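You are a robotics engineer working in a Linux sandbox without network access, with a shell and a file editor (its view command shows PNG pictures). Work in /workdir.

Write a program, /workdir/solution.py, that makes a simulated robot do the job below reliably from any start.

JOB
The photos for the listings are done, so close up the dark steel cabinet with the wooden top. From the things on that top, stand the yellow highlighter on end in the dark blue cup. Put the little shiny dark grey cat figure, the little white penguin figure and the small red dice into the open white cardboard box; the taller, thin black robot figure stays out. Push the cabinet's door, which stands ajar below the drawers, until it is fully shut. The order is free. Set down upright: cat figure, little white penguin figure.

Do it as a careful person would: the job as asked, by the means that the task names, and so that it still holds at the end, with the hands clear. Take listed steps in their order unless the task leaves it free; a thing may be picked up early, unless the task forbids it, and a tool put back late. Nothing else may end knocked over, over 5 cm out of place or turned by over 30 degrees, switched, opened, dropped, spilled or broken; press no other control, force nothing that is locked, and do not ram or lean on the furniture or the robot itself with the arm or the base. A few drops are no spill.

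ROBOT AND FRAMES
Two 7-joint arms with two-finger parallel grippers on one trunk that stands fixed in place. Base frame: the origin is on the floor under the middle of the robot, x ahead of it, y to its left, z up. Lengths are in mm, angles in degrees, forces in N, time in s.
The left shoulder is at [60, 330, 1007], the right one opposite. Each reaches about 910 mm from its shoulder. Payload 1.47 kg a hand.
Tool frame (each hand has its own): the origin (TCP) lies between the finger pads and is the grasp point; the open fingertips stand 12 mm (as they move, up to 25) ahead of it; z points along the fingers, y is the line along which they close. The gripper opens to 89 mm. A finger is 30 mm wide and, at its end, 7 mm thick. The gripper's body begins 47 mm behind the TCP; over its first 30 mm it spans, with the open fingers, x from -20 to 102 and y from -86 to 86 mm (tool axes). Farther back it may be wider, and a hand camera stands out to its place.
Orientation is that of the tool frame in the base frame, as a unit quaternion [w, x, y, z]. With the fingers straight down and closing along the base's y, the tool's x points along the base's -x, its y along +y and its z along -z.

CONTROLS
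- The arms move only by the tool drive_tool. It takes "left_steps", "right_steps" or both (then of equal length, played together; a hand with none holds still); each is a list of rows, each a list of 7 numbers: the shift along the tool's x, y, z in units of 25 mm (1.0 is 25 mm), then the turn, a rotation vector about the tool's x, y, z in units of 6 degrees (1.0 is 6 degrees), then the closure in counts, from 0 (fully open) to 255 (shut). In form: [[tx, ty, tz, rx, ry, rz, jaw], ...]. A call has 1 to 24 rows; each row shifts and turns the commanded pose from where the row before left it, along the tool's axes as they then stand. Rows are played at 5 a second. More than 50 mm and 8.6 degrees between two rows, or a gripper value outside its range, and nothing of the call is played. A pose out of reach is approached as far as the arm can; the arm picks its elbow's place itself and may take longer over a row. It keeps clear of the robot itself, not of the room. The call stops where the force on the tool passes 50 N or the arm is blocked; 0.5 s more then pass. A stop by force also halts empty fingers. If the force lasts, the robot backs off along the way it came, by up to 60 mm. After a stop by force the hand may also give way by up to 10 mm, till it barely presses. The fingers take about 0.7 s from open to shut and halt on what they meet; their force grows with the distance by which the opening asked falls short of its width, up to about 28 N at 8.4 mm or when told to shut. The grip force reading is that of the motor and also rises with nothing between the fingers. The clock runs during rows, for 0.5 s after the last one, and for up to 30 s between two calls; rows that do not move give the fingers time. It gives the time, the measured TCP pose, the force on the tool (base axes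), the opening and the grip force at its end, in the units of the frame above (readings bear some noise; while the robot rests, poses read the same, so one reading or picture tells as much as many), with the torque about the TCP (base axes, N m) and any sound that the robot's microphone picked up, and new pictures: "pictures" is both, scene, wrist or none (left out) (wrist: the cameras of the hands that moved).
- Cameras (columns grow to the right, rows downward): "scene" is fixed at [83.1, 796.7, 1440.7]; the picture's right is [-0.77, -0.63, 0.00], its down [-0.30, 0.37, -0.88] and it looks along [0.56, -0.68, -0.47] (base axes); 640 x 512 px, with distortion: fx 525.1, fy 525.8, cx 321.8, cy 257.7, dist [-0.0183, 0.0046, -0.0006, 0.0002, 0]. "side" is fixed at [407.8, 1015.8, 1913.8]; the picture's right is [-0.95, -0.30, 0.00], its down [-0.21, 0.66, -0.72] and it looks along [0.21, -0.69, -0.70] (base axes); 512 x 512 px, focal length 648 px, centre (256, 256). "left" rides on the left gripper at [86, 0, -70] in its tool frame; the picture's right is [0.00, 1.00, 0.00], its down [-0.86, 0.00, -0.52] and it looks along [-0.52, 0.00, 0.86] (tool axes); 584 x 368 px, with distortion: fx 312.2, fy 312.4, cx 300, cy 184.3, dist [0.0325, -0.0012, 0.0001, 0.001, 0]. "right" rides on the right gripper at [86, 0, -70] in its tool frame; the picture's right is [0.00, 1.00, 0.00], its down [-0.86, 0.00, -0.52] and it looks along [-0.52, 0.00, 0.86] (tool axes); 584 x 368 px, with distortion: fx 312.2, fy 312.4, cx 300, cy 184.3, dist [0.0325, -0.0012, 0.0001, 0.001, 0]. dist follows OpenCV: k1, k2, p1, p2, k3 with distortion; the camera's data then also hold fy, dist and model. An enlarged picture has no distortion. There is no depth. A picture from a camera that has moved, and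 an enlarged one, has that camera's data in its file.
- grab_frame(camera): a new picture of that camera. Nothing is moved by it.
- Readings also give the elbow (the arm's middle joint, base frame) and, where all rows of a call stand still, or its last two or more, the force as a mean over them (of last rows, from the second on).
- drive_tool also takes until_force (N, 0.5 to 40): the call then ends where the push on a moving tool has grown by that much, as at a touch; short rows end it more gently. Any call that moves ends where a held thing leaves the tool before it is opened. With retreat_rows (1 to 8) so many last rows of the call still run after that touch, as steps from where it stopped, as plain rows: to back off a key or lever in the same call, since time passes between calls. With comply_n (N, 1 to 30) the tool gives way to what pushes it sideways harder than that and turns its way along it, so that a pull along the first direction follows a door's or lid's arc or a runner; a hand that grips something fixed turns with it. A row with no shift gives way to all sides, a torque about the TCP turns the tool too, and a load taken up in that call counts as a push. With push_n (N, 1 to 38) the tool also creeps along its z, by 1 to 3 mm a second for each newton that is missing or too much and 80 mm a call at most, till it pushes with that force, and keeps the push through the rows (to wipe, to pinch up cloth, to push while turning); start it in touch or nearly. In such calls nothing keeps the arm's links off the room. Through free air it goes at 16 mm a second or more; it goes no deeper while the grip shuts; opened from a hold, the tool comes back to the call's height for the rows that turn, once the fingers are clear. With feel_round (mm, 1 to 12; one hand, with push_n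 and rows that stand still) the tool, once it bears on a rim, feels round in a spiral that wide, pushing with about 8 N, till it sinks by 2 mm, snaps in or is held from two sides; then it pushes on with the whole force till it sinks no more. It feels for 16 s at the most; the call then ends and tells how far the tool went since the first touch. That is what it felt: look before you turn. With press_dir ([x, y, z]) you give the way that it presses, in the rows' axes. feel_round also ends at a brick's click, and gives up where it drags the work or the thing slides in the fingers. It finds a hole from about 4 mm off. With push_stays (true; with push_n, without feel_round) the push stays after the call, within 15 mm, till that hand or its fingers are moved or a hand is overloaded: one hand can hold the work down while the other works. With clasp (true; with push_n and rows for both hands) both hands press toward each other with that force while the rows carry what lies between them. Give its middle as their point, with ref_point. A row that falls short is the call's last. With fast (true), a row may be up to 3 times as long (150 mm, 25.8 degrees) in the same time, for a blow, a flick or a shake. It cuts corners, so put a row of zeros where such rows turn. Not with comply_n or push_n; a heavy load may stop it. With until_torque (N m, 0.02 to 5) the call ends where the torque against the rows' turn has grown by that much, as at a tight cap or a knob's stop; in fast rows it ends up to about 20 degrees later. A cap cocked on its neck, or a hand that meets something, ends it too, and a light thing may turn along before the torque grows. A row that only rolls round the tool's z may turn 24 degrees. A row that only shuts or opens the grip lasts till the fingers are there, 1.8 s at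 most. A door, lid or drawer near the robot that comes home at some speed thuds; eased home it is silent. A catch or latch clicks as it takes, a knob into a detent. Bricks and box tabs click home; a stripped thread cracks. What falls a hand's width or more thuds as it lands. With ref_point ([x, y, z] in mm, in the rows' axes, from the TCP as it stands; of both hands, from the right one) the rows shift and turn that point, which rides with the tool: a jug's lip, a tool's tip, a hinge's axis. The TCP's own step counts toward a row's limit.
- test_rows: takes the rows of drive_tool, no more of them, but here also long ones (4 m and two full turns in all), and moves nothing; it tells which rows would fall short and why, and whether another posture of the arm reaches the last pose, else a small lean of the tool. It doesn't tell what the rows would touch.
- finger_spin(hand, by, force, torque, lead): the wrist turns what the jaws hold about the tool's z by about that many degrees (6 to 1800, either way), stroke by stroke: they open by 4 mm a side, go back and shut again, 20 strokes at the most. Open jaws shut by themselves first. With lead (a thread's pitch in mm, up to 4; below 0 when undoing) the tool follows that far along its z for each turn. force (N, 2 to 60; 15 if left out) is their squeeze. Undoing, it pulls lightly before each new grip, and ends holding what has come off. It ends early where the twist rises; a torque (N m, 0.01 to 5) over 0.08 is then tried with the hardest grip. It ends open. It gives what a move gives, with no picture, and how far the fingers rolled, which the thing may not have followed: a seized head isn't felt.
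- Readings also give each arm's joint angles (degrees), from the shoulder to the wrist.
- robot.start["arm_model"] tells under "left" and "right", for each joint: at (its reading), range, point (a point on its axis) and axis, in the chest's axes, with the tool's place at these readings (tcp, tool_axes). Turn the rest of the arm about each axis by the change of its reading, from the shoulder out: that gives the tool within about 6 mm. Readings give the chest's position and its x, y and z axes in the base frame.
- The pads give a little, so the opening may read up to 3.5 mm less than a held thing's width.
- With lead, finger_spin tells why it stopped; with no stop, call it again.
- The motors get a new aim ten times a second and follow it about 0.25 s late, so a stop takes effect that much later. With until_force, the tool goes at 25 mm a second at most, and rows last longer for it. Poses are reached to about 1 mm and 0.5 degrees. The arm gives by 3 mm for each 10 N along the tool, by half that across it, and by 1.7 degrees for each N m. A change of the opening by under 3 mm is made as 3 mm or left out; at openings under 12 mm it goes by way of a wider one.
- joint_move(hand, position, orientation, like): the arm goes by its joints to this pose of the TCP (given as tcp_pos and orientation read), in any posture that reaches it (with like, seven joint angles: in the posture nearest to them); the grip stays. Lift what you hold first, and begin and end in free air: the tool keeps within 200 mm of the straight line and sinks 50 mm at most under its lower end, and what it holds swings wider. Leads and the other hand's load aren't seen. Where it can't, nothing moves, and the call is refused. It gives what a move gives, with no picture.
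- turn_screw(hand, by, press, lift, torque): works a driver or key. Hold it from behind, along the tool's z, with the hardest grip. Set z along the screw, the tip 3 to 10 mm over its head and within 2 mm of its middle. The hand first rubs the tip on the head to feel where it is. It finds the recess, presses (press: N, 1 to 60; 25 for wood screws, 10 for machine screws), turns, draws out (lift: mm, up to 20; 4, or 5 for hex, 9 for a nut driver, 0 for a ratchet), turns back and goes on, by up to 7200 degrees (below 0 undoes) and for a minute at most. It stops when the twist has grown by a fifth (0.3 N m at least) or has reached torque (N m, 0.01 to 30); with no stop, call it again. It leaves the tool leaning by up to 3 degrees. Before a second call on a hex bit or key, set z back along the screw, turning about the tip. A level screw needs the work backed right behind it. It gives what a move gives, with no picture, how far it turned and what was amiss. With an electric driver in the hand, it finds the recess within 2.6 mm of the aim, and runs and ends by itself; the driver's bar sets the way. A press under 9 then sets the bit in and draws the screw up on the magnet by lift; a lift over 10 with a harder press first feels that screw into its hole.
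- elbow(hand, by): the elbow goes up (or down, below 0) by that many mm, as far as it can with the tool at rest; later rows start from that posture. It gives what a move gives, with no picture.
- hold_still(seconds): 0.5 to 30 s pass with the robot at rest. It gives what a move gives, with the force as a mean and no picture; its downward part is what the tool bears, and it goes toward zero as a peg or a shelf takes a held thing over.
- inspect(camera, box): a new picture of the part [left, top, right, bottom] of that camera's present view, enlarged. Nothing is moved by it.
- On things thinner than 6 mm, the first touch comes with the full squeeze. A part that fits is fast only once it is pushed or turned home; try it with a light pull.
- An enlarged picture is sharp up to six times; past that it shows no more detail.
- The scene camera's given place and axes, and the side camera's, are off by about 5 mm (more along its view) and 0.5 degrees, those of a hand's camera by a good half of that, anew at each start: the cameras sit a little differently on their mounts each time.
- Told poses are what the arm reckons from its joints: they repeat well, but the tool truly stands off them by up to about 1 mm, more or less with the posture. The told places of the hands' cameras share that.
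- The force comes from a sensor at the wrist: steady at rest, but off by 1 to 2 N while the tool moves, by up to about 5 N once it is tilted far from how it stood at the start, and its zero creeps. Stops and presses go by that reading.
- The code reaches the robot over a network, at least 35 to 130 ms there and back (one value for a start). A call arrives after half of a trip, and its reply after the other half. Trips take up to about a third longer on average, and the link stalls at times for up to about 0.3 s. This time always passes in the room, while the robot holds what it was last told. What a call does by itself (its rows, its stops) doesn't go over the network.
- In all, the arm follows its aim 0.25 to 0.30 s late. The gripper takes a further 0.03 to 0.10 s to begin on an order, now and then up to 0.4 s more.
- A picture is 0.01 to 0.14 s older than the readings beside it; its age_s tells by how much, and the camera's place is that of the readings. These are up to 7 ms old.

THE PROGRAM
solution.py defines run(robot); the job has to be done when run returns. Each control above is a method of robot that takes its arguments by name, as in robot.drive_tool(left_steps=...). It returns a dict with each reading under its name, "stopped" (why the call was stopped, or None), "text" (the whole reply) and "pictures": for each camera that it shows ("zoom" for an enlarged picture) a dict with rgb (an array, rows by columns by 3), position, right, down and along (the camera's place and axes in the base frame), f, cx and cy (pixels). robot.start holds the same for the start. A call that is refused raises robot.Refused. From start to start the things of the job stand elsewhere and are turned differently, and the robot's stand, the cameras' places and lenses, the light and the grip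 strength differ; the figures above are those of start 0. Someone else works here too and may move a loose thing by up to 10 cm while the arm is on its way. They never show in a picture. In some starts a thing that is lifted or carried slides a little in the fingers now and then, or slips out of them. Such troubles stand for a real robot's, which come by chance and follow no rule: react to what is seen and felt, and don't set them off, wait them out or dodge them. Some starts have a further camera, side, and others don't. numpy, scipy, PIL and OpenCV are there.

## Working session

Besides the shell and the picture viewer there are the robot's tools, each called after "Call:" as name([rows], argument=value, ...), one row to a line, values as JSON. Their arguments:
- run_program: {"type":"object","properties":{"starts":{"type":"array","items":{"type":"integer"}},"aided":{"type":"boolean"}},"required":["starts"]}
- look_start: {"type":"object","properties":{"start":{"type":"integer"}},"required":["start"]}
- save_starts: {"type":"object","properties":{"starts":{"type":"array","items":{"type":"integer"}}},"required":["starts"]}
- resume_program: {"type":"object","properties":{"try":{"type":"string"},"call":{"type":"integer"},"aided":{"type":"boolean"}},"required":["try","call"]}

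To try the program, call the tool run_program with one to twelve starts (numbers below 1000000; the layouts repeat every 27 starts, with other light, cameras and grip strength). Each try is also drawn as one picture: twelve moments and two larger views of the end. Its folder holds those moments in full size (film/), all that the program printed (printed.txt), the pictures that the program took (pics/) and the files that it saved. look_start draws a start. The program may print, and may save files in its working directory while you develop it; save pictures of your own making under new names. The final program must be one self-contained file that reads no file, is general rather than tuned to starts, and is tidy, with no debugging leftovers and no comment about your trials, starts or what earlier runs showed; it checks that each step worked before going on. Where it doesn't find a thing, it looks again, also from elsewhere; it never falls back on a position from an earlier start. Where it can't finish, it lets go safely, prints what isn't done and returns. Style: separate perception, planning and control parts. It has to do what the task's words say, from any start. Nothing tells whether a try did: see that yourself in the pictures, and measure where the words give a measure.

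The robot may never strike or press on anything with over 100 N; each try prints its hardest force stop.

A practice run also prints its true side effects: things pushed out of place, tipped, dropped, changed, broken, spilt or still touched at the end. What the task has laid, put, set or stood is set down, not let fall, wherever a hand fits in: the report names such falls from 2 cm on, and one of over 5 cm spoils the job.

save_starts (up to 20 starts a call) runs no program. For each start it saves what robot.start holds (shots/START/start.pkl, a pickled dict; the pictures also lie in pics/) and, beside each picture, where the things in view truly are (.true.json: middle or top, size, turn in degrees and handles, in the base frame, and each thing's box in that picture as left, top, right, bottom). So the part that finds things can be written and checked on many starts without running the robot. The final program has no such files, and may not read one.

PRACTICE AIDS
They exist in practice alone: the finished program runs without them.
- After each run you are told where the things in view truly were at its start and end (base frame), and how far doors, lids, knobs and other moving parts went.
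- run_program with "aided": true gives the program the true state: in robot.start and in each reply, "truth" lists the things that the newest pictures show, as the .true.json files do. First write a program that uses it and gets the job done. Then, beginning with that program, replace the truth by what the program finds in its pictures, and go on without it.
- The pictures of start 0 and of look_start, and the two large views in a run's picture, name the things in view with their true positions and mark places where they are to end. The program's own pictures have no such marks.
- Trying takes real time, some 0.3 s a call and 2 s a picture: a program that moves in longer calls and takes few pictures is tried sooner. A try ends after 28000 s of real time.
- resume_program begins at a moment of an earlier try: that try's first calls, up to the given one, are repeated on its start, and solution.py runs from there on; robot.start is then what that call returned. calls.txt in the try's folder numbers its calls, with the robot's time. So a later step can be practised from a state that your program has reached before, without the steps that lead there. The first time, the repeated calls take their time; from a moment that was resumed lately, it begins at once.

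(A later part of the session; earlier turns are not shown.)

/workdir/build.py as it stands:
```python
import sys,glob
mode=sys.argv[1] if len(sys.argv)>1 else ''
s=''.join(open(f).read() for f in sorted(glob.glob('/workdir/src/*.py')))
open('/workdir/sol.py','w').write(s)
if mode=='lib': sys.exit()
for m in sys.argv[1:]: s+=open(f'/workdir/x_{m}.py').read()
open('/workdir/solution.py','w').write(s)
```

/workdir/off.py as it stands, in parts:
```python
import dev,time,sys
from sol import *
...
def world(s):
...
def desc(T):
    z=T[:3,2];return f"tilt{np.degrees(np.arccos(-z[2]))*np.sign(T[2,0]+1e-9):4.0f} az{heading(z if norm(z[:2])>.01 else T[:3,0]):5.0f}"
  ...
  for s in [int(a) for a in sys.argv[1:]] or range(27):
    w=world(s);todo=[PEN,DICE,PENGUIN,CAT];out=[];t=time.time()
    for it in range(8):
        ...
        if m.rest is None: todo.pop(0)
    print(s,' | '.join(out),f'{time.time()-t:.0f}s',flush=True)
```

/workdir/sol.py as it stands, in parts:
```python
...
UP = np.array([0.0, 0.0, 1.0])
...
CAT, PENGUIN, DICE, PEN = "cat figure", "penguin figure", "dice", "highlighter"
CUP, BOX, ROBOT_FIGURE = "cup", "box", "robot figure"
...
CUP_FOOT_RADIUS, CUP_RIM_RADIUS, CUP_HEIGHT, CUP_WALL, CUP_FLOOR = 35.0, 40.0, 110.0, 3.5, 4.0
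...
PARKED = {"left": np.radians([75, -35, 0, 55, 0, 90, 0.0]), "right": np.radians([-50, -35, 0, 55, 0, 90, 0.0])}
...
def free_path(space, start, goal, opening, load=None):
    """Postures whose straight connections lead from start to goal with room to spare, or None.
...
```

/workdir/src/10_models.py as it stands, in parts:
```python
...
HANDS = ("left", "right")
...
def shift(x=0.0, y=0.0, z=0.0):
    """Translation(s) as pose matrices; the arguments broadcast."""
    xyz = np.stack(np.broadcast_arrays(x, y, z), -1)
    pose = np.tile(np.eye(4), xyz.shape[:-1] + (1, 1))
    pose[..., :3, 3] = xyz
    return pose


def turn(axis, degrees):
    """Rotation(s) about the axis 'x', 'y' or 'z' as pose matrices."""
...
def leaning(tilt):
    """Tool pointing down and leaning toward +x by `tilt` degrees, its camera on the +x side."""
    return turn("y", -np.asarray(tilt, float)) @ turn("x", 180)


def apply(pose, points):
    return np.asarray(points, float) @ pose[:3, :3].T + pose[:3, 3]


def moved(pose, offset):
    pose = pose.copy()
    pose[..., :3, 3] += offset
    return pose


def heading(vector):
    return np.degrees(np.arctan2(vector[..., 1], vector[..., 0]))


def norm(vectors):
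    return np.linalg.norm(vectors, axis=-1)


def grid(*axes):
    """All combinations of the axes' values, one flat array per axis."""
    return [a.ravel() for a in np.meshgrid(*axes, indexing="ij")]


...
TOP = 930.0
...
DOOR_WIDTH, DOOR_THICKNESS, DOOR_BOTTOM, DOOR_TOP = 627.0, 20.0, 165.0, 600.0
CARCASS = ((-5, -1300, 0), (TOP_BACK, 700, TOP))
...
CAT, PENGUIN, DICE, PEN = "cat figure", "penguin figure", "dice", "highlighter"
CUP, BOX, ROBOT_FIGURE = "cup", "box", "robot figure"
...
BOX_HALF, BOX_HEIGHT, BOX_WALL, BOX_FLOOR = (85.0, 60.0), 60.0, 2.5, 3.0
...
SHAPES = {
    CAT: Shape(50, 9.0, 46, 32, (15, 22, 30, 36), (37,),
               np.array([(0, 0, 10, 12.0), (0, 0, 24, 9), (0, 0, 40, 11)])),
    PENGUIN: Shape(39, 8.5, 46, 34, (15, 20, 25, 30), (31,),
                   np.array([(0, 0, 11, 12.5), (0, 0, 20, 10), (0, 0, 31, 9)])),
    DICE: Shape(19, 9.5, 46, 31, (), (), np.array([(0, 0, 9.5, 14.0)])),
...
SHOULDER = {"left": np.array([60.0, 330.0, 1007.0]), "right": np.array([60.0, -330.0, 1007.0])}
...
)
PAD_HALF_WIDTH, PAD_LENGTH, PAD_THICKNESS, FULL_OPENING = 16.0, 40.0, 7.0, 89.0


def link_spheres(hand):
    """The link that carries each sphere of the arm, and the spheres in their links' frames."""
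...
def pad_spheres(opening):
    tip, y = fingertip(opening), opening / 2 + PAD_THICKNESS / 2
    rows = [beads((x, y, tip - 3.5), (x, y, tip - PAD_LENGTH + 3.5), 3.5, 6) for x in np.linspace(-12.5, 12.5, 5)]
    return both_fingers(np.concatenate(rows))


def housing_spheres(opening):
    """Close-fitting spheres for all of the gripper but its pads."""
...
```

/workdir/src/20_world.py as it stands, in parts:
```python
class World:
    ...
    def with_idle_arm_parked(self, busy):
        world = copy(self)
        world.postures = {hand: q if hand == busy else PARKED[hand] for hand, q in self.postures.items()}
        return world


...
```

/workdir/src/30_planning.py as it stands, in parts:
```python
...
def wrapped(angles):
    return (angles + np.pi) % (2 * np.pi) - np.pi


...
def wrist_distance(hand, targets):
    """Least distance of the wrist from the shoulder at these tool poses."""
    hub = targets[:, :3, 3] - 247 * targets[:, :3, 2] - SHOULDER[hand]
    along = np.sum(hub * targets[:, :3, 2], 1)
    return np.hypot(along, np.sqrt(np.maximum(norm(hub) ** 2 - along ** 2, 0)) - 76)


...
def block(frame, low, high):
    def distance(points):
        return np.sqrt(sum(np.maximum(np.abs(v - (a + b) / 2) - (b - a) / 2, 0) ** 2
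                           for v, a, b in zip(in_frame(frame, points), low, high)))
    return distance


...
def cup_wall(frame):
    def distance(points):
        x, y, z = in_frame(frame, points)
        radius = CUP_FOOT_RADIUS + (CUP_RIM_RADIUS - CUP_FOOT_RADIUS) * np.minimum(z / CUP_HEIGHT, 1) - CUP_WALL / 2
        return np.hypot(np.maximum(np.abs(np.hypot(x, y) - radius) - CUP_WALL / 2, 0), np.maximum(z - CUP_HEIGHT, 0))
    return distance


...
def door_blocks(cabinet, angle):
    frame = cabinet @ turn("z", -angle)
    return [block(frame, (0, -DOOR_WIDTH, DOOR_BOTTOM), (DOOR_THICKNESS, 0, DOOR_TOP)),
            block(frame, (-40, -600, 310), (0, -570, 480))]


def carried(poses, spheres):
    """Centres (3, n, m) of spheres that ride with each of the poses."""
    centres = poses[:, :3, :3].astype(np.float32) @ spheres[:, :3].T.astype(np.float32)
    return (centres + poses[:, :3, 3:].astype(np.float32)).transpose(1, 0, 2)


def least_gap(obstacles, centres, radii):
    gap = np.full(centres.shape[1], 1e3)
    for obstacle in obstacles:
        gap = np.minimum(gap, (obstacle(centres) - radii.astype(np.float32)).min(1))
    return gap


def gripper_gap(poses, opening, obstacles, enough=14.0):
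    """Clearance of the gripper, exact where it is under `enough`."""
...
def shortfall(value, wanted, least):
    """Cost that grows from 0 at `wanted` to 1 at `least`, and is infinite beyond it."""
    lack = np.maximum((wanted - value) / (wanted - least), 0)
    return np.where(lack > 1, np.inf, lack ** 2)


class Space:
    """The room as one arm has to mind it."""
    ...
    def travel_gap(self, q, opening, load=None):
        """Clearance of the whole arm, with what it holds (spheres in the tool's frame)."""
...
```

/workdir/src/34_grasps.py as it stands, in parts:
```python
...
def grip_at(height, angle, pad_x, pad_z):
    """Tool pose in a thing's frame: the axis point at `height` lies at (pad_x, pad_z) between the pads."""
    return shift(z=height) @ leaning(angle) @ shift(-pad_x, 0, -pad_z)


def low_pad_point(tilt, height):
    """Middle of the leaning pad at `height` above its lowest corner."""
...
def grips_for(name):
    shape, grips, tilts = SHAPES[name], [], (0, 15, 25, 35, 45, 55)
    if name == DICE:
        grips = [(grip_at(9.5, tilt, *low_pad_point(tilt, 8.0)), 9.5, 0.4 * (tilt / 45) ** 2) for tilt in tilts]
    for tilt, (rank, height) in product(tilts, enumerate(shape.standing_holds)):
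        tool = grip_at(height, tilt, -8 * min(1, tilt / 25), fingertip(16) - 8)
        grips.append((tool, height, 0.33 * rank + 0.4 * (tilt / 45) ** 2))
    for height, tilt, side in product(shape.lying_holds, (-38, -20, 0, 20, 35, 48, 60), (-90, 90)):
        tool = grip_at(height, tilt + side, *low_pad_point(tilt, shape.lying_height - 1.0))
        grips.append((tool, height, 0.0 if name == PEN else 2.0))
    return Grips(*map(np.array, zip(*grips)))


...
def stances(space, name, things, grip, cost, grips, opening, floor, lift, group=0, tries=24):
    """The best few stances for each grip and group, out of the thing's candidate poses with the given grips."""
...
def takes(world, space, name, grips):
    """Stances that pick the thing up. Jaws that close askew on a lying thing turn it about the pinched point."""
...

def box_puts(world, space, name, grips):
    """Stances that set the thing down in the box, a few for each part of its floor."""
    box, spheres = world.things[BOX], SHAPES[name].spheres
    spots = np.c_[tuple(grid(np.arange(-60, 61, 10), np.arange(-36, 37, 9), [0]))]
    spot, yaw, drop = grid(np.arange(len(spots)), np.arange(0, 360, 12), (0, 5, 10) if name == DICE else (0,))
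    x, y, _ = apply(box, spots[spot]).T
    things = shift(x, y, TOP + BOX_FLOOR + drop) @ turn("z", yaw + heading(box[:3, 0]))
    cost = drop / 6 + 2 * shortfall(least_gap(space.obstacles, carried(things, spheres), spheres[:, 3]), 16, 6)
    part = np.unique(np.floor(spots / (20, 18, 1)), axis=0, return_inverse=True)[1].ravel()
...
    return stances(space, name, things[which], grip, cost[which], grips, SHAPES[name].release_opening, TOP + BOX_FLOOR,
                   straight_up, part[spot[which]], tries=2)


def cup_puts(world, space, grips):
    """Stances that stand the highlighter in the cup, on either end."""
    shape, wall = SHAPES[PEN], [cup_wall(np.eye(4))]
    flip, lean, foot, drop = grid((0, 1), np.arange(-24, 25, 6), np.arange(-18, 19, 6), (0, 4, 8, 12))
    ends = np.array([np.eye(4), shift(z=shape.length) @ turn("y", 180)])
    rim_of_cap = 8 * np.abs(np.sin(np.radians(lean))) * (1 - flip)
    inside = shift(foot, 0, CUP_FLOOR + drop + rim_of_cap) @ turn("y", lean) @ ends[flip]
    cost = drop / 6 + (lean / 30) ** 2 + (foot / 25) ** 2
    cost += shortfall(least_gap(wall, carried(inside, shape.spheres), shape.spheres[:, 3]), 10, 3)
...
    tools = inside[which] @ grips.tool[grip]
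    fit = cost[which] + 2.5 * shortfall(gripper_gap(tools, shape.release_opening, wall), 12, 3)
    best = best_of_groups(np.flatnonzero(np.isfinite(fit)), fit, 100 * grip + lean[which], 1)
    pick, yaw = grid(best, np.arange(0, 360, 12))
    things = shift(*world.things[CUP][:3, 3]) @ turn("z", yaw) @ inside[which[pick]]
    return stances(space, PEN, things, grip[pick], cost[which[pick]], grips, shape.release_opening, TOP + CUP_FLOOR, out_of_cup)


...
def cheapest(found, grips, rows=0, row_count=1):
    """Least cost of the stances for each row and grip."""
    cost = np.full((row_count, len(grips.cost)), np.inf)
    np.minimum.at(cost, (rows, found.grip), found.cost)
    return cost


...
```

```bash
cd /workdir && python3 - <<'EOF'
p='src/34_grasps.py';s=open(p).read()
s=s.replace('''    shape, grips, tilts = SHAPES[name], [], (0, 15, 25, 35, 45, 55)
    if name == DICE:
        grips = [(grip_at(9.5, tilt, *low_pad_point(tilt, 8.0)), 9.5, 0.4 * (tilt / 45) ** 2) for tilt in tilts]
''','''    shape, grips, tilts = SHAPES[name], [], (0, 15, 25, 34, 41, 48, 55)
    for tilt, rise in product(tilts, (0, 4.5) if name == DICE else ()):
        tool = grip_at(9.5 + rise, tilt, *low_pad_point(tilt, 8.0))
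        grips.append((tool, 9.5, rise / 5 + 0.4 * (tilt / 45) ** 2))
''')
a=s.index('def box_puts');b=s.index('def cup_puts')
s=s[:a]+'''def box_puts(world, space, name, grips):
    """Stances that set the thing down in the box, a few for each part of its floor. A far box is searched more finely."""
    box, spheres = world.things[BOX], SHAPES[name].spheres
    distance = norm(box[:3, 3] - SHOULDER[space.hand])
    step, yaws = (5, np.arange(-56, 57, 8)) if distance > 780 else (10, np.arange(-90, 91, 15))
    spots = np.c_[tuple(grid(np.arange(-60, 61, step), np.arange(-40, 41, step), [0]))]
    spot, yaw, drop = grid(np.arange(len(spots)), yaws, (0, 7, 13) if name == DICE else (0,))
    x, y, _ = apply(box, spots[spot]).T
    things = shift(x, y, TOP + BOX_FLOOR + drop) @ turn("z", yaw + heading(box[:3, 3] - SHOULDER[space.hand]))
    cost = drop / 7 + 2 * shortfall(least_gap(space.obstacles, carried(things, spheres), spheres[:, 3]), 16, 6)
    part = np.unique(np.floor(spots / (3 * step)), axis=0, return_inverse=True)[1].ravel()
    which, grip = grid(np.flatnonzero(np.isfinite(cost)), np.arange(len(grips.cost)))
    leaning_away = turn("z", np.where(grips.tool[:, 0, 2] < -0.1, 180, 0))
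    return stances(space, name, things[which] @ leaning_away[grip], grip, cost[which], grips, SHAPES[name].release_opening,
                   TOP + BOX_FLOOR, straight_up, part[spot[which]], tries=1)


'''+s[b:]
open(p,'w').write(s)
EOF
cat > src/36_door.py <<'EOF'
# ---- Pushing the door, and places to look from.

# A way to push the door: the hand, the tool's pose in the door's frame when the shut fingertips touch the
# door's face, and the arm's posture at the stand-off in front of it.
Push = namedtuple("Push", "hand contact posture")
DOOR_STAND_OFF = 35.0


def door_frame(world, angle):
    return world.cabinet @ turn("z", -np.asarray(angle, float))


def door_pushes(world):
    """Ways to push the door shut with the fingertips, the best first."""
    radius, height, tilt, yaw, roll = grid(np.arange(220, 541, 40), (570, 535), np.arange(20, 81, 15),
                                           np.arange(-60, 61, 20), (0, 90, 180, 270))
    contact = shift(0, -radius, height) @ turn("z", yaw) @ leaning(tilt) @ turn("z", roll)
    pads, housing = pad_spheres(0), housing_spheres(0)
    contact[:, 0, 3] -= (carried(contact, pads)[0] + pads[:, 3]).max(1)
    room = least_gap(door_blocks(np.eye(4), 0), carried(contact, housing), housing[:, 3])
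    cost = shortfall(room, 10, 5) + ((540 - radius) / 300) ** 2 + (yaw / 90) ** 2
    angles = np.linspace(world.door_angle, 0, 4)
    stages = [door_frame(world, world.door_angle) @ shift(x=-DOOR_STAND_OFF) @ contact]
    stages += [door_frame(world, angle) @ contact for angle in angles]
    found = []
    for hand in HANDS:
        space = Space(world.with_idle_arm_parked(hand), hand, door=False)
        total = cost + shortfall(-np.max([wrist_distance(hand, stage) for stage in stages], 0), -580, -635)
        for stage in stages:
            keep = np.flatnonzero(np.isfinite(total))
            gap = gripper_gap(stage[keep], 0, space.obstacles + space.stand, 35.0)
            over_door = block(world.cabinet, (-5, -1300, DOOR_TOP), CARCASS[1])
            total[keep] += shortfall(np.minimum(gap, gripper_gap(stage[keep], 0, [over_door], 35.0) + 12), 35, 18)
        keep = np.argsort(total)[:min(150, np.isfinite(total).sum())]
        extra, posture, _ = space.postures(*(stage[keep] for stage in stages))
        found += [(c, Push(hand, contact[i], q)) for i, c, q in zip(keep, total[keep] + extra, posture) if np.isfinite(c)]
    return [push for _, push in sorted(found, key=lambda pair: pair[0])]


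def viewpoints(space, target, distance, slant=15.0, toward=None):
    """Postures in which the hand's camera looks at the target, the best first.

    The camera is to be about `distance` away, leaning by `slant` from the vertical, facing about `toward`.
    """
    outward = heading(target - SHOULDER[space.hand])
    yaw, lean, scale = grid(np.arange(-100, 101, 20), np.arange(-30, 66, 10), (0.85, 1, 1.2, 1.5))
    on_axis = CAMERA_PLACE + distance * scale[:, None] * CAMERA_ALONG
    tools = shift(*target) @ turn("z", outward + yaw) @ leaning(lean + CAMERA_TILT) @ shift(*-on_axis.T)
    off_course = yaw if toward is None else np.degrees(wrapped(np.radians(outward + yaw - toward)))
    cost = (off_course / 45) ** 2 + ((lean - slant) / 15) ** 2 + (np.log(scale) / 0.2) ** 2
    reach = wrist_distance(space.hand, tools)
    cost += shortfall(-reach, -590, -635) + shortfall(reach, 280, 190)
    keep = np.flatnonzero(np.isfinite(cost))
    cost[keep] += 2 * shortfall(gripper_gap(tools[keep], FULL_OPENING, space.obstacles + [space.carcass], 50.0), 50, 25)
    keep = np.argsort(cost)[:min(40, np.isfinite(cost).sum())]
    extra, postures, _ = space.postures(tools[keep])
    return postures[np.argsort(cost[keep] + extra)[:np.isfinite(extra).sum()]]


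EOF
python3 - <<'EOF'
p='/workdir/src/10_models.py';s=open(p).read()
s=s.replace('''FULL_OPENING = 16.0, 40.0, 7.0, 89.0
''','''FULL_OPENING = 16.0, 40.0, 7.0, 89.0
CAMERA_PLACE, CAMERA_TILT = np.array([86.0, 0.0, -70.0]), 31.2
CAMERA_ALONG = turn("y", -CAMERA_TILT)[:3, 2]
''')
open(p,'w').write(s)
s=open('/workdir/off.py').read()
s=s.replace("    print(s,' | '","""    w=world(s);t1=time.time();ps=door_pushes(w)
    for h in HANDS:
        sp=Space(w,h);pp=free_path(sp,w.postures[h],PARKED[h],89);out.append(f"park{h[0]} {sp.travel_gap(PARKED[h][None],89)[0]:.0f} {pp and len(pp)}")
    if ps:
        p=ps[0];w=w.with_idle_arm_parked(p.hand);pp=free_path(Space(w,p.hand),PARKED[p.hand],p.posture,0)
        out.append(f"door {len(ps)} {p.hand[0]} {p.contact[1:3,3]} {desc(p.contact)} {pp and len(pp)} {time.time()-t1:.1f}s")
    else: out.append('NODOOR')
    print(s,' | '""")
open('/workdir/off.py','w').write(s)
EOF
python3 build.py lib; export OMP_NUM_THREADS=1 OPENBLAS_NUM_THREADS=1; (python3 off.py $(seq 0 13) > /tmp/a.txt 2>&1 &  python3 off.py $(seq 14 26) > /tmp/b.txt 2>&1; wait); cat /tmp/a.txt /tmp/b.txt
```

```text
0 hig l 2.1/0.0 t60,-12 | dic l 3.2/0.1 t41,41 | pen l 3.5/0.0 t41,41 | cat l 3.2/0.0 t48,48 | parkl 30 2 | parkr 30 2 | door 34 r [-460.  535.] tilt  80 az  -60 6 1.3s 6s
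1 hig l 2.5/0.4 t60,-18 | dic l 4.4/0.0 t48,48 | pen l 4.9/0.0 t55,55 | cat l 3.6/0.0 t41,41 | parkl 30 2 | parkr 30 2 | door 21 r [-420.  535.] tilt  80 az  -60 7 1.8s 5s
2 hig l 4.2/0.1 t48,-24 | dic l 0.0/0.0 t0,0 | pen l 0.0/0.0 t0,0 | cat l 0.0/0.0 t0,0 | parkl 30 2 | parkr 30 2 | door 6 l [-500.  570.] tilt -35 az   20 None 5.9s 10s
3 hig l 3.1/0.6 t60,-18 | dic l 0.1/0.0 t25,25 | pen l 0.0/0.0 t0,0 | cat l 0.1/0.0 t0,0 | parkl 30 2 | parkr 30 2 | door 28 l [-540.  535.] tilt -35 az   -0 None 5.6s 10s
4 hig l 4.4/0.0 t48,-36 | dic l 0.7/0.0 t25,25 | pen l 1.1/0.0 t41,41 | cat l 1.6/0.0 t48,48 | parkl 30 2 | parkr 30 2 | door 45 r [-420.  570.] tilt -35 az  -20 7 0.5s 11s
5 hig l 3.6/1.1 t60,-18 | dic l 0.2/0.2 t0,0 | pen l 0.0/0.0 t0,0 | cat l 0.0/0.0 t0,0 | parkl 30 2 | parkr 30 2 | door 9 l [-500.  570.] tilt -35 az   20 None 5.5s 10s
6 hig NONE | dic l 0.3/0.0 t34,34 | pen l 1.8/0.3 t48,48 | cat r 2.6/0.0 t41,41 | parkl 30 2 | parkr 30 2 | door 33 r [-500.  535.] tilt -65 az   20 7 0.4s 13s
7 hig l 2.9/0.4 t60,-18 | dic l 7.4/4.2 t41,41 | pen l 5.6/0.8 t48,48 | cat l 2.6/0.0 t41,41 | parkl 30 2 | parkr 30 2 | door 21 r [-420.  535.] tilt  80 az  -60 7 1.7s 7s
8 hig l 2.5/0.0 t60,-18 | dic l 2.5/0.0 t34,34 | pen r 2.2/0.0 t48,48 | cat l 1.8/0.0 t48,48 | parkl 30 2 | parkr 30 2 | NODOOR 8s
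9 hig l 4.1/2.0 t60,-18 | dic l 2.1/2.0 t15,15 | pen l 0.0/0.0 t0,0 | cat l 0.1/0.1 t0,0 | parkl 30 2 | parkr 30 2 | door 46 l [-540.  535.] tilt -35 az   -0 None 5.8s 10s
10 hig r 3.6/1.1 t60,-18 | dic l 1.6/0.1 t34,34 | pen r* 5.0/0.0 t34,34 | pen l 1.8/0.0 t41,41 | cat l 2.0/0.0 t34,34 | parkl 30 2 | parkr 30 2 | door 12 r [-380.  535.] tilt  65 az  -40 7 0.7s 11s
11 hig l 2.5/0.0 t60,-18 | dic r 3.2/0.0 t41,41 | pen l 1.4/0.4 t41,41 | cat l 1.9/0.0 t55,55 | parkl 30 2 | parkr 30 2 | door 12 r [-380.  535.] tilt  65 az  -40 7 0.7s 12s
12 hig r 3.3/1.2 t60,-12 | dic l 2.8/1.3 t41,41 | pen l 2.0/0.0 t48,48 | cat r 1.8/0.0 t41,41 | parkl 30 2 | parkr 30 2 | NODOOR 9s
13 hig l 2.1/0.0 t60,-12 | dic l 4.8/0.0 t48,48 | pen NONE | cat r* 8.1/0.0 t34,34 | cat l 4.9/0.0 t55,55 | parkl 30 2 | parkr 30 2 | door 12 r [-380.  535.] tilt  65 az  -40 7 0.6s 4s
14 hig l 2.1/0.0 t60,-12 | dic l 4.7/1.5 t41,41 | pen l 3.2/0.0 t34,34 | cat l 4.4/1.4 t55,55 | parkl 30 2 | parkr 30 2 | door 45 r [-420.  570.] tilt -35 az  -20 7 0.6s 7s
15 hig r 3.7/0.0 t60,-24 | dic r 0.5/0.0 t34,34 | pen r 0.6/0.0 t34,34 | cat r 1.6/0.0 t41,41 | parkl 30 2 | parkr 30 2 | door 33 r [-500.  535.] tilt -65 az   20 7 0.4s 15s
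16 hig l 4.9/2.4 t60,-18 | dic l 0.5/0.4 t15,15 | pen l 0.0/0.0 t0,0 | cat l 0.0/0.0 t15,15 | parkl 30 2 | parkr 30 2 | door 46 l [-540.  535.] tilt -35 az   -0 None 5.7s 10s
17 hig l 6.2/4.1 t60,-18 | dic l 4.3/0.4 t41,41 | pen l 4.3/0.0 t48,48 | cat l 3.1/0.0 t41,41 | parkl 30 2 | parkr 30 2 | door 45 r [-420.  570.] tilt -35 az  -20 7 0.5s 5s
18 hig l 2.5/0.0 t60,-18 | dic l 3.0/0.0 t48,48 | pen l 2.5/0.0 t48,48 | cat l 1.9/0.0 t48,48 | parkl 30 2 | parkr 30 2 | door 36 r [-500.  535.] tilt  65 az  -40 6 0.6s 5s
19 hig l 3.6/0.0 t60,-24 | dic l 3.2/0.0 t41,41 | pen l 2.8/0.0 t48,48 | cat l 4.2/0.0 t48,48 | parkl 30 2 | parkr 30 6 | door 21 r [-420.  535.] tilt  80 az  -60 7 1.7s 5s
20 hig l 4.6/0.5 t48,-24 | dic l 0.0/0.0 t0,0 | pen l 0.2/0.1 t25,25 | cat l 0.0/0.0 t0,0 | parkl 30 2 | parkr 30 2 | door 45 l [-540.  535.] tilt -35 az   -0 None 5.8s 10s
21 hig l 2.5/0.4 t60,-12 | dic r* 7.5/0.0 t41,41 | dic l 4.1/0.0 t41,41 | pen NONE | cat l 4.5/0.0 t41,41 | parkl 30 2 | parkr 30 2 | door 12 r [-380.  535.] tilt  65 az  -40 7 0.7s 5s
22 hig l 2.5/0.0 t60,-18 | dic l 3.8/0.0 t41,41 | pen l 5.4/0.0 t48,48 | cat l 6.6/1.5 t41,41 | parkl 30 2 | parkr 30 6 | door 34 r [-460.  535.] tilt  80 az  -60 6 1.3s 5s
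23 hig l 4.8/0.7 t48,-24 | dic l 0.0/0.0 t0,0 | pen l 0.0/0.0 t0,0 | cat l 0.0/0.0 t0,0 | parkl 30 2 | parkr 30 2 | door 45 l [-540.  535.] tilt -35 az   -0 None 6.3s 11s
24 hig NONE | dic l 1.2/0.0 t34,34 | pen l 2.1/0.3 t41,41 | cat l 1.2/0.0 t34,34 | parkl 30 2 | parkr 30 2 | door 26 r [-460.  535.] tilt  80 az  -60 6 1.3s 9s
25 hig l 4.6/2.1 t60,-18 | dic l 0.1/0.0 t25,25 | pen l 0.0/0.0 t0,0 | cat l 0.4/0.0 t15,15 | parkl 30 2 | parkr 30 2 | door 22 l [-540.  570.] tilt -35 az   -0 None 6.2s 10s
26 hig l 2.1/0.0 t60,-18 | dic l 0.1/0.0 t25,25 | pen l 1.9/0.4 t48,48 | cat l 1.7/0.1 t34,34 | parkl 30 2 | parkr 30 2 | door 21 r [-420.  535.] tilt  80 az  -60 7 1.7s 6s
```

```bash
cd /workdir && python3 - <<'EOF'
p='src/36_door.py';s=open(p).read()
a=s.index('# A way to push');b=s.index('def viewpoints')
s=s[:a]+'''# A way to push the door: the hand, its posture high above the door, the tool's poses from there down to
# a stand-off in front of the door, and its poses with the fingertips on the door as that swings shut.
Push = namedtuple("Push", "hand posture descent swing")
DOOR_STAND_OFF = 35.0


def door_pushes(world):
    """Ways to push the door shut with the fingertips near its top edge, the best first."""
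    radius, height, tilt, steeper, yaw, roll = grid(np.arange(220, 541, 40), (565, 545), (25, 35, 45, 60), (0, 15, 30),
                                                    np.arange(-60, 61, 20), (0, 90, 180, 270))
    pads, housing, swing = pad_spheres(0), housing_spheres(0), []
    cost = ((500 - radius) / 300) ** 2 + (yaw / 70) ** 2 + (tilt / 60) ** 2 + steeper / 60
    cost[tilt - steeper < 10] = np.inf
    for ajar in np.linspace(1, 0, 6):
        contact = shift(0, -radius, height) @ turn("z", yaw) @ leaning(tilt - ajar * steeper) @ turn("z", roll)
        contact[:, 0, 3] -= (carried(contact, pads)[0] + pads[:, 3]).max(1)
        swing.append(world.cabinet @ turn("z", -ajar * world.door_angle) @ contact)
        if ajar in (0, 1):
            cost += shortfall(least_gap(door_blocks(np.eye(4), 0), carried(contact, housing), housing[:, 3]), 8, 3)
    outward = -DOOR_STAND_OFF * (world.cabinet @ turn("z", -world.door_angle))[:3, 0]
    descent = [moved(swing[0], outward + rise * UP) for rise in (420, 280, 180, 90, 0)]
    stages, found = descent + swing, []
    over_door = block(world.cabinet, (-5, -1300, DOOR_TOP), CARCASS[1])
    for hand in HANDS:
        space = Space(world.with_idle_arm_parked(hand), hand, door=False)
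        reach = np.array([wrist_distance(hand, stage) for stage in stages])
        total, least = cost + shortfall(-reach.max(0), -580, -635), np.full(len(cost), 35.0)
        for stage in stages[::-1]:
            keep = np.flatnonzero(np.isfinite(total) & (least > 16))
            least[keep] = np.min([least[keep], gripper_gap(stage[keep], 0, space.obstacles + space.stand, 35.0),
                                  gripper_gap(stage[keep], 0, [over_door], 35.0) + 10], 0)
        total += shortfall(least, 35, 16)
        keep = np.argsort(total)[:min(150, np.isfinite(total).sum())]
        extra, _, postures = space.postures(*(stage[keep] for stage in stages[::-1]))
        for i, c, q in zip(keep, total[keep] + extra, postures):
            if np.isfinite(c):
                found.append((c, Push(hand, q, [stage[i] for stage in descent], [stage[i] for stage in swing])))
    return [push for _, push in sorted(found, key=lambda pair: pair[0])]


'''+s[b:]
open(p,'w').write(s)
s=open('/workdir/off.py').read()
s=s.replace("{p.contact[1:3,3]} {desc(p.contact)}","{(np.linalg.inv(w.cabinet)@p.swing[-1])[1:3,3]} {desc(np.linalg.inv(w.cabinet)@p.swing[-1])} {desc(p.swing[0])[:8]} {np.degrees(p.posture).round()}")
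s=s.replace("    for h in HANDS:\n        sp=Space(w,h);pp","    for h in ():\n        sp=Space(w,h);pp").replace("todo=[PEN,DICE,PENGUIN,CAT]","todo=[] if os.getenv('DOOR') else [PEN,DICE,PENGUIN,CAT]").replace("import dev,","import os,dev,")
open('/workdir/off.py','w').write(s)
EOF
python3 build.py lib; export OMP_NUM_THREADS=1 OPENBLAS_NUM_THREADS=1; DOOR=1 python3 off.py 0 1 2 3 4 5 6 8 9 10 12 18 20 24 25
cat > t8.py <<'EOF'
from off import *
w=world(6);g=grips_for(PEN)
for h in HANDS:
    sp=Space(w.with_idle_arm_parked(h),h,without=(PEN,))
    print(h,cheapest(takes(w,sp,PEN,g),g).reshape(3,-1));print(cheapest(cup_puts(w,sp,g),g).reshape(3,-1))
for s in (13,21):
  w=world(s);g=grips_for(PENGUIN)
  for h in HANDS:
    sp=Space(w.with_idle_arm_parked(h),h,without=(PENGUIN,))
    print(s,h,cheapest(takes(w,sp,PENGUIN,g),g)[0,12:28]);print(cheapest(box_puts(w,sp,PENGUIN,g),g)[0,12:28])
EOF
python3 t8.py
```

```text
0 door 82 l [-420.  565.] tilt -45 az  -20 tilt -30 [-62.   4.  -3.  60.  20.  29. 145.] 2 0.8s 1s
1 door 30 l [-220.  545.] tilt -60 az   -0 tilt -45 [-120.   38.   82.   75.  144.  -28.   -5.] 9 0.7s 1s
2 door 118 l [-500.  545.] tilt -35 az   -0 tilt -20 [-75.  -7.  17.  53.  26.  58.  89.] None 6.6s 7s
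3 door 122 l [-500.  545.] tilt -35 az   -0 tilt -35 [-103.  -30.   46.   38.   62.   69.   71.] 7 0.9s 1s
4 door 36 r [-420.  565.] tilt -35 az  -20 tilt -20 [ 158.   47. -138.   32.   15.   60. -129.] 2 0.8s 1s
5 door 112 l [-500.  545.] tilt -35 az   -0 tilt -20 [-88. -21.  33.  43.  36.  61.  86.] 6 5.7s 6s
6 door 18 r [-500.  565.] tilt -35 az   20 tilt -20 [-91. -48.  30.  29.  43.  68. 102.] 2 0.6s 1s
8 door 1 l [-220.  565.] tilt -60 az  -20 tilt -30 [-42.  20. -25.  79.  31.  36. 140.] 6 0.5s 1s
9 door 154 l [-540.  545.] tilt -35 az   -0 tilt -35 [-111.   -2.   52.   55.   44.   58.   77.] None 6.6s 7s
10 door 2 r [-260.  565.] tilt -60 az  -20 tilt -30 [ 152.   54. -129.   30.   17.   54. -129.] 10 0.6s 1s
12 door 1 l [-220.  565.] tilt -60 az  -20 tilt -30 [-42.  20. -25.  79.  31.  36. 140.] 2 0.3s 0s
18 door 14 r [-420.  565.] tilt -45 az  -20 tilt -15 [ 137.   53. -140.   30.   26.   63. -157.] 2 0.6s 1s
20 door 155 l [-540.  545.] tilt -35 az   -0 tilt -35 [-111.   -3.   52.   55.   44.   58.   76.] None 6.6s 7s
24 door 59 l [-300.  565.] tilt -60 az   -0 tilt -30 [-58.   1.  -1.  58.  29.  35. 125.] 2 0.7s 1s
25 door 87 l [-540.  545.] tilt -35 az   -0 tilt -35 [-103.  -38.   49.   35.   67.   73.   72.] 8 0.8s 1s
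left [[inf 0.6 inf inf inf inf inf inf 0.9 inf 0.1 inf 0.  inf]
 [inf 0.2 inf inf inf inf inf inf 0.3 inf 0.  inf 0.  inf]
 [inf 0.  inf 1.2 inf inf 1.2 inf 0.  inf 0.  inf 0.  inf]]
[[inf inf inf inf inf inf inf inf inf inf inf inf inf inf]
 [inf inf inf inf inf inf inf inf inf inf inf inf inf inf]
 [inf inf inf inf inf inf inf inf inf inf inf inf inf inf]]
right [[4.6 0.  3.2 0.  0.  0.  0.  3.2 0.  4.5 0.  4.3 0.  4.3]
 [3.9 0.  0.9 0.  0.  0.  0.  0.9 0.  3.3 0.  4.1 0.  4. ]
 [2.1 0.  0.  0.  0.  0.  0.  0.  0.  1.3 0.  2.9 0.  2.9]]
[[inf inf inf inf inf inf inf inf inf inf inf inf inf inf]
 [inf inf inf inf inf inf inf inf inf inf inf inf inf inf]
 [inf inf inf inf inf inf inf inf inf inf inf inf inf inf]]
13 left [0. 0. 0. 0. 0. 0. 0. 0. 0. 0. 0. 0. 0. 0. 0. 0.]
[inf inf inf inf inf inf 3.1 2.  inf inf 3.3 1.7 inf inf inf inf]
13 right [0. 0. 0. 0. 0. 0. 0. 0. 0. 0. 0. 0. 0. 0. 0. 0.]
[inf inf inf inf inf inf inf inf inf inf inf inf inf inf inf inf]
21 left [0. 0. 0. 0. 0. 0. 0. 0. 0. 0. 0. 0. 0. 0. 0. 0.]
[inf inf inf inf inf 3.5 2.1 1.4 inf inf 3.5 2.  inf inf inf inf]
21 right [0. 0. 0. 0. 0. 0. 0. 0. 0. 0. 0. 0. 0. 0. 0. 0.]
[inf inf inf inf inf inf inf inf inf inf inf inf inf inf inf inf]
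```

```bash
cd /workdir && cat > t8.py <<'EOF'
from off import *
w=world(6);rng=np.random.default_rng(0);N=60000
sp=Space(w.with_idle_arm_parked('right'),'right',without=(PEN,));sh=SHAPES[PEN]
cup=shift(*w.things[CUP][:3,3]);out=heading(cup[:3,3]-SHOULDER['right'])
for h in (8,14):
 for drop in (0,8,16):
  ang=rng.uniform(20,110,N);lean=rng.uniform(-32,32,N);foot=rng.uniform(-26,26,N);cam=rng.integers(0,2,N)
  tilt=90-ang
  G=np.array([grip_at(h,t+s,*low_pad_point(t,6.5)) for t in range(-40,69,4) for s in (-90,90)]);gi=rng.integers(0,len(G),N)
  th=cup@turn('z',out+180*cam)@shift(foot,0,CUP_FLOOR+drop)@turn('y',lean)@shift(z=99)@turn('y',180)
  T=th@G[gi];r=wrist_distance('right',T)
  ok=(r<640)&(least_gap([cup_wall(cup)],carried(th,sh.spheres),sh.spheres[:,3])>2)&(T[:,2,2]<0)
  i=np.flatnonzero(ok);g=gripper_gap(T[i],28,[cup_wall(cup)]);g2=gripper_gap(T[i],28,sp.obstacles)
  for gg in (g,g2):
    b=i[gg.argmax()];print(h,drop,len(i),gg.max().round(1),'take tilt',gi[b]//2*4-40,desc(T[b]),'lean',lean[b].round(),'foot',foot[b].round(),r[b].round())
EOF
python3 t8.py
```

```text
8 0 5281 -0.5 take tilt 52 tilt -38 az   18 lean 0.0 foot -21.0 640.0
8 0 5281 -0.0 take tilt 32 tilt -72 az   18 lean 14.0 foot -9.0 535.0
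8 8 5325 5.9 take tilt 48 tilt -38 az   18 lean -4.0 foot -13.0 639.0
8 8 5325 5.9 take tilt 48 tilt -38 az   18 lean -4.0 foot -13.0 639.0
8 16 5676 8.0 take tilt 48 tilt -40 az   18 lean -2.0 foot -13.0 632.0
8 16 5676 8.0 take tilt 48 tilt -40 az   18 lean -2.0 foot -13.0 632.0
14 0 5392 -2.8 take tilt 48 tilt -39 az   18 lean -3.0 foot -16.0 637.0
14 0 5392 -0.0 take tilt 44 tilt -68 az   18 lean 22.0 foot -24.0 542.0
14 8 5458 0.6 take tilt 48 tilt -39 az   18 lean -3.0 foot -16.0 637.0
14 8 5458 0.6 take tilt 48 tilt -39 az   18 lean -3.0 foot -16.0 637.0
14 16 5429 6.6 take tilt 52 tilt -38 az   18 lean 0.0 foot -18.0 639.0
14 16 5429 6.6 take tilt 52 tilt -38 az   18 lean 0.0 foot -18.0 639.0
```

```bash
cd /workdir && cat > t8.py <<'EOF'
from off import *
for s in (13,21):
    w=world(s);box=w.things[BOX]
    print('==',s,'shoulder in box frame',apply(np.linalg.inv(box),SHOULDER['left']))
    for n in (DICE,PENGUIN,CAT):
        sp=Space(w.with_idle_arm_parked('left'),'left',without=(n,));g=grips_for(n);p=box_puts(w,sp,n,g)
        xy=apply(np.linalg.inv(box),p.thing[:,:3,3]).round().astype(int)
        seen={}
        for a,c,gi,way in zip(xy,p.cost,p.grip,p.way):
            seen.setdefault(tuple(map(int,a[:2])),f"{c:.1f}/t{desc(way[0])[4:8].strip()}")
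        print(' ',n[:3],' '.join(f"{k[0]},{k[1]}:{v}" for k,v in list(seen.items())[:20]))
EOF
python3 t8.py
```

```text
== 13 shoulder in box frame [-875.5  177.4   77. ]
  dic -25,-5:3.5/t48 -25,0:3.5/t48 -35,5:3.8/t41 -40,15:4.1/t41 -40,-5:4.2/t41 -30,15:4.2/t48 -35,15:4.5/t48 -35,-5:4.6/t48 -35,10:4.7/t48 -15,0:5.4/t48 -10,15:5.6/t55 -15,15:6.3/t48 -15,-5:6.7/t48
  pen -25,0:1.7/t48 -35,5:2.0/t41 -40,-5:2.3/t41 -40,15:2.5/t41 -30,15:2.6/t48 -25,-5:2.7/t48 -35,15:2.9/t48 -35,-5:2.9/t48 -35,10:3.1/t48 -15,0:3.7/t48
  cat -30,5:1.0/t48 -30,-5:1.0/t48 -30,15:1.0/t48 -35,10:1.2/t48 -35,-5:1.2/t48 -35,15:1.3/t48 -20,15:1.3/t55 -40,10:1.4/t41 -40,15:1.5/t41 -15,15:1.6/t55 -25,-5:1.7/t48 -25,0:1.7/t48 -35,-20:1.7/t48 -40,-5:1.9/t41 -35,5:2.0/t41 -45,-20:2.4/t41 -15,5:2.5/t48 -20,5:2.8/t-42 -25,5:2.9/t55 -20,-5:2.9/t-42
== 21 shoulder in box frame [ 791.1 -385.2   77. ]
  dic 30,5:3.3/t41 25,0:3.4/t41 30,-5:3.4/t41 25,-5:3.6/t41 30,0:3.7/t48 35,15:4.2/t41 35,-5:4.4/t41 30,15:4.7/t48 40,-20:5.0/t41 35,-20:5.2/t48 25,-20:5.7/t48 10,-5:6.1/t48
  pen 30,0:1.4/t41 25,0:1.6/t41 30,-5:1.7/t41 25,-5:1.9/t41 30,5:2.1/t41 35,15:2.5/t41 35,-5:2.7/t41 30,15:3.0/t48 10,-5:4.4/t48
  cat 35,-10:1.1/t41 35,0:1.3/t41 25,-5:1.4/t41 30,0:1.4/t41 25,0:1.5/t41 30,-5:1.6/t41 35,-20:1.6/t48 45,-15:1.8/t41 35,15:1.8/t41 25,-20:2.0/t48 45,-20:2.2/t41 45,0:2.2/t41 20,-5:2.3/t-42 25,15:2.3/t48 40,-20:2.4/t41 30,15:2.4/t48 10,0:2.6/t48 10,-5:2.9/t48 30,5:2.9/t41 10,15:2.9/t48
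```

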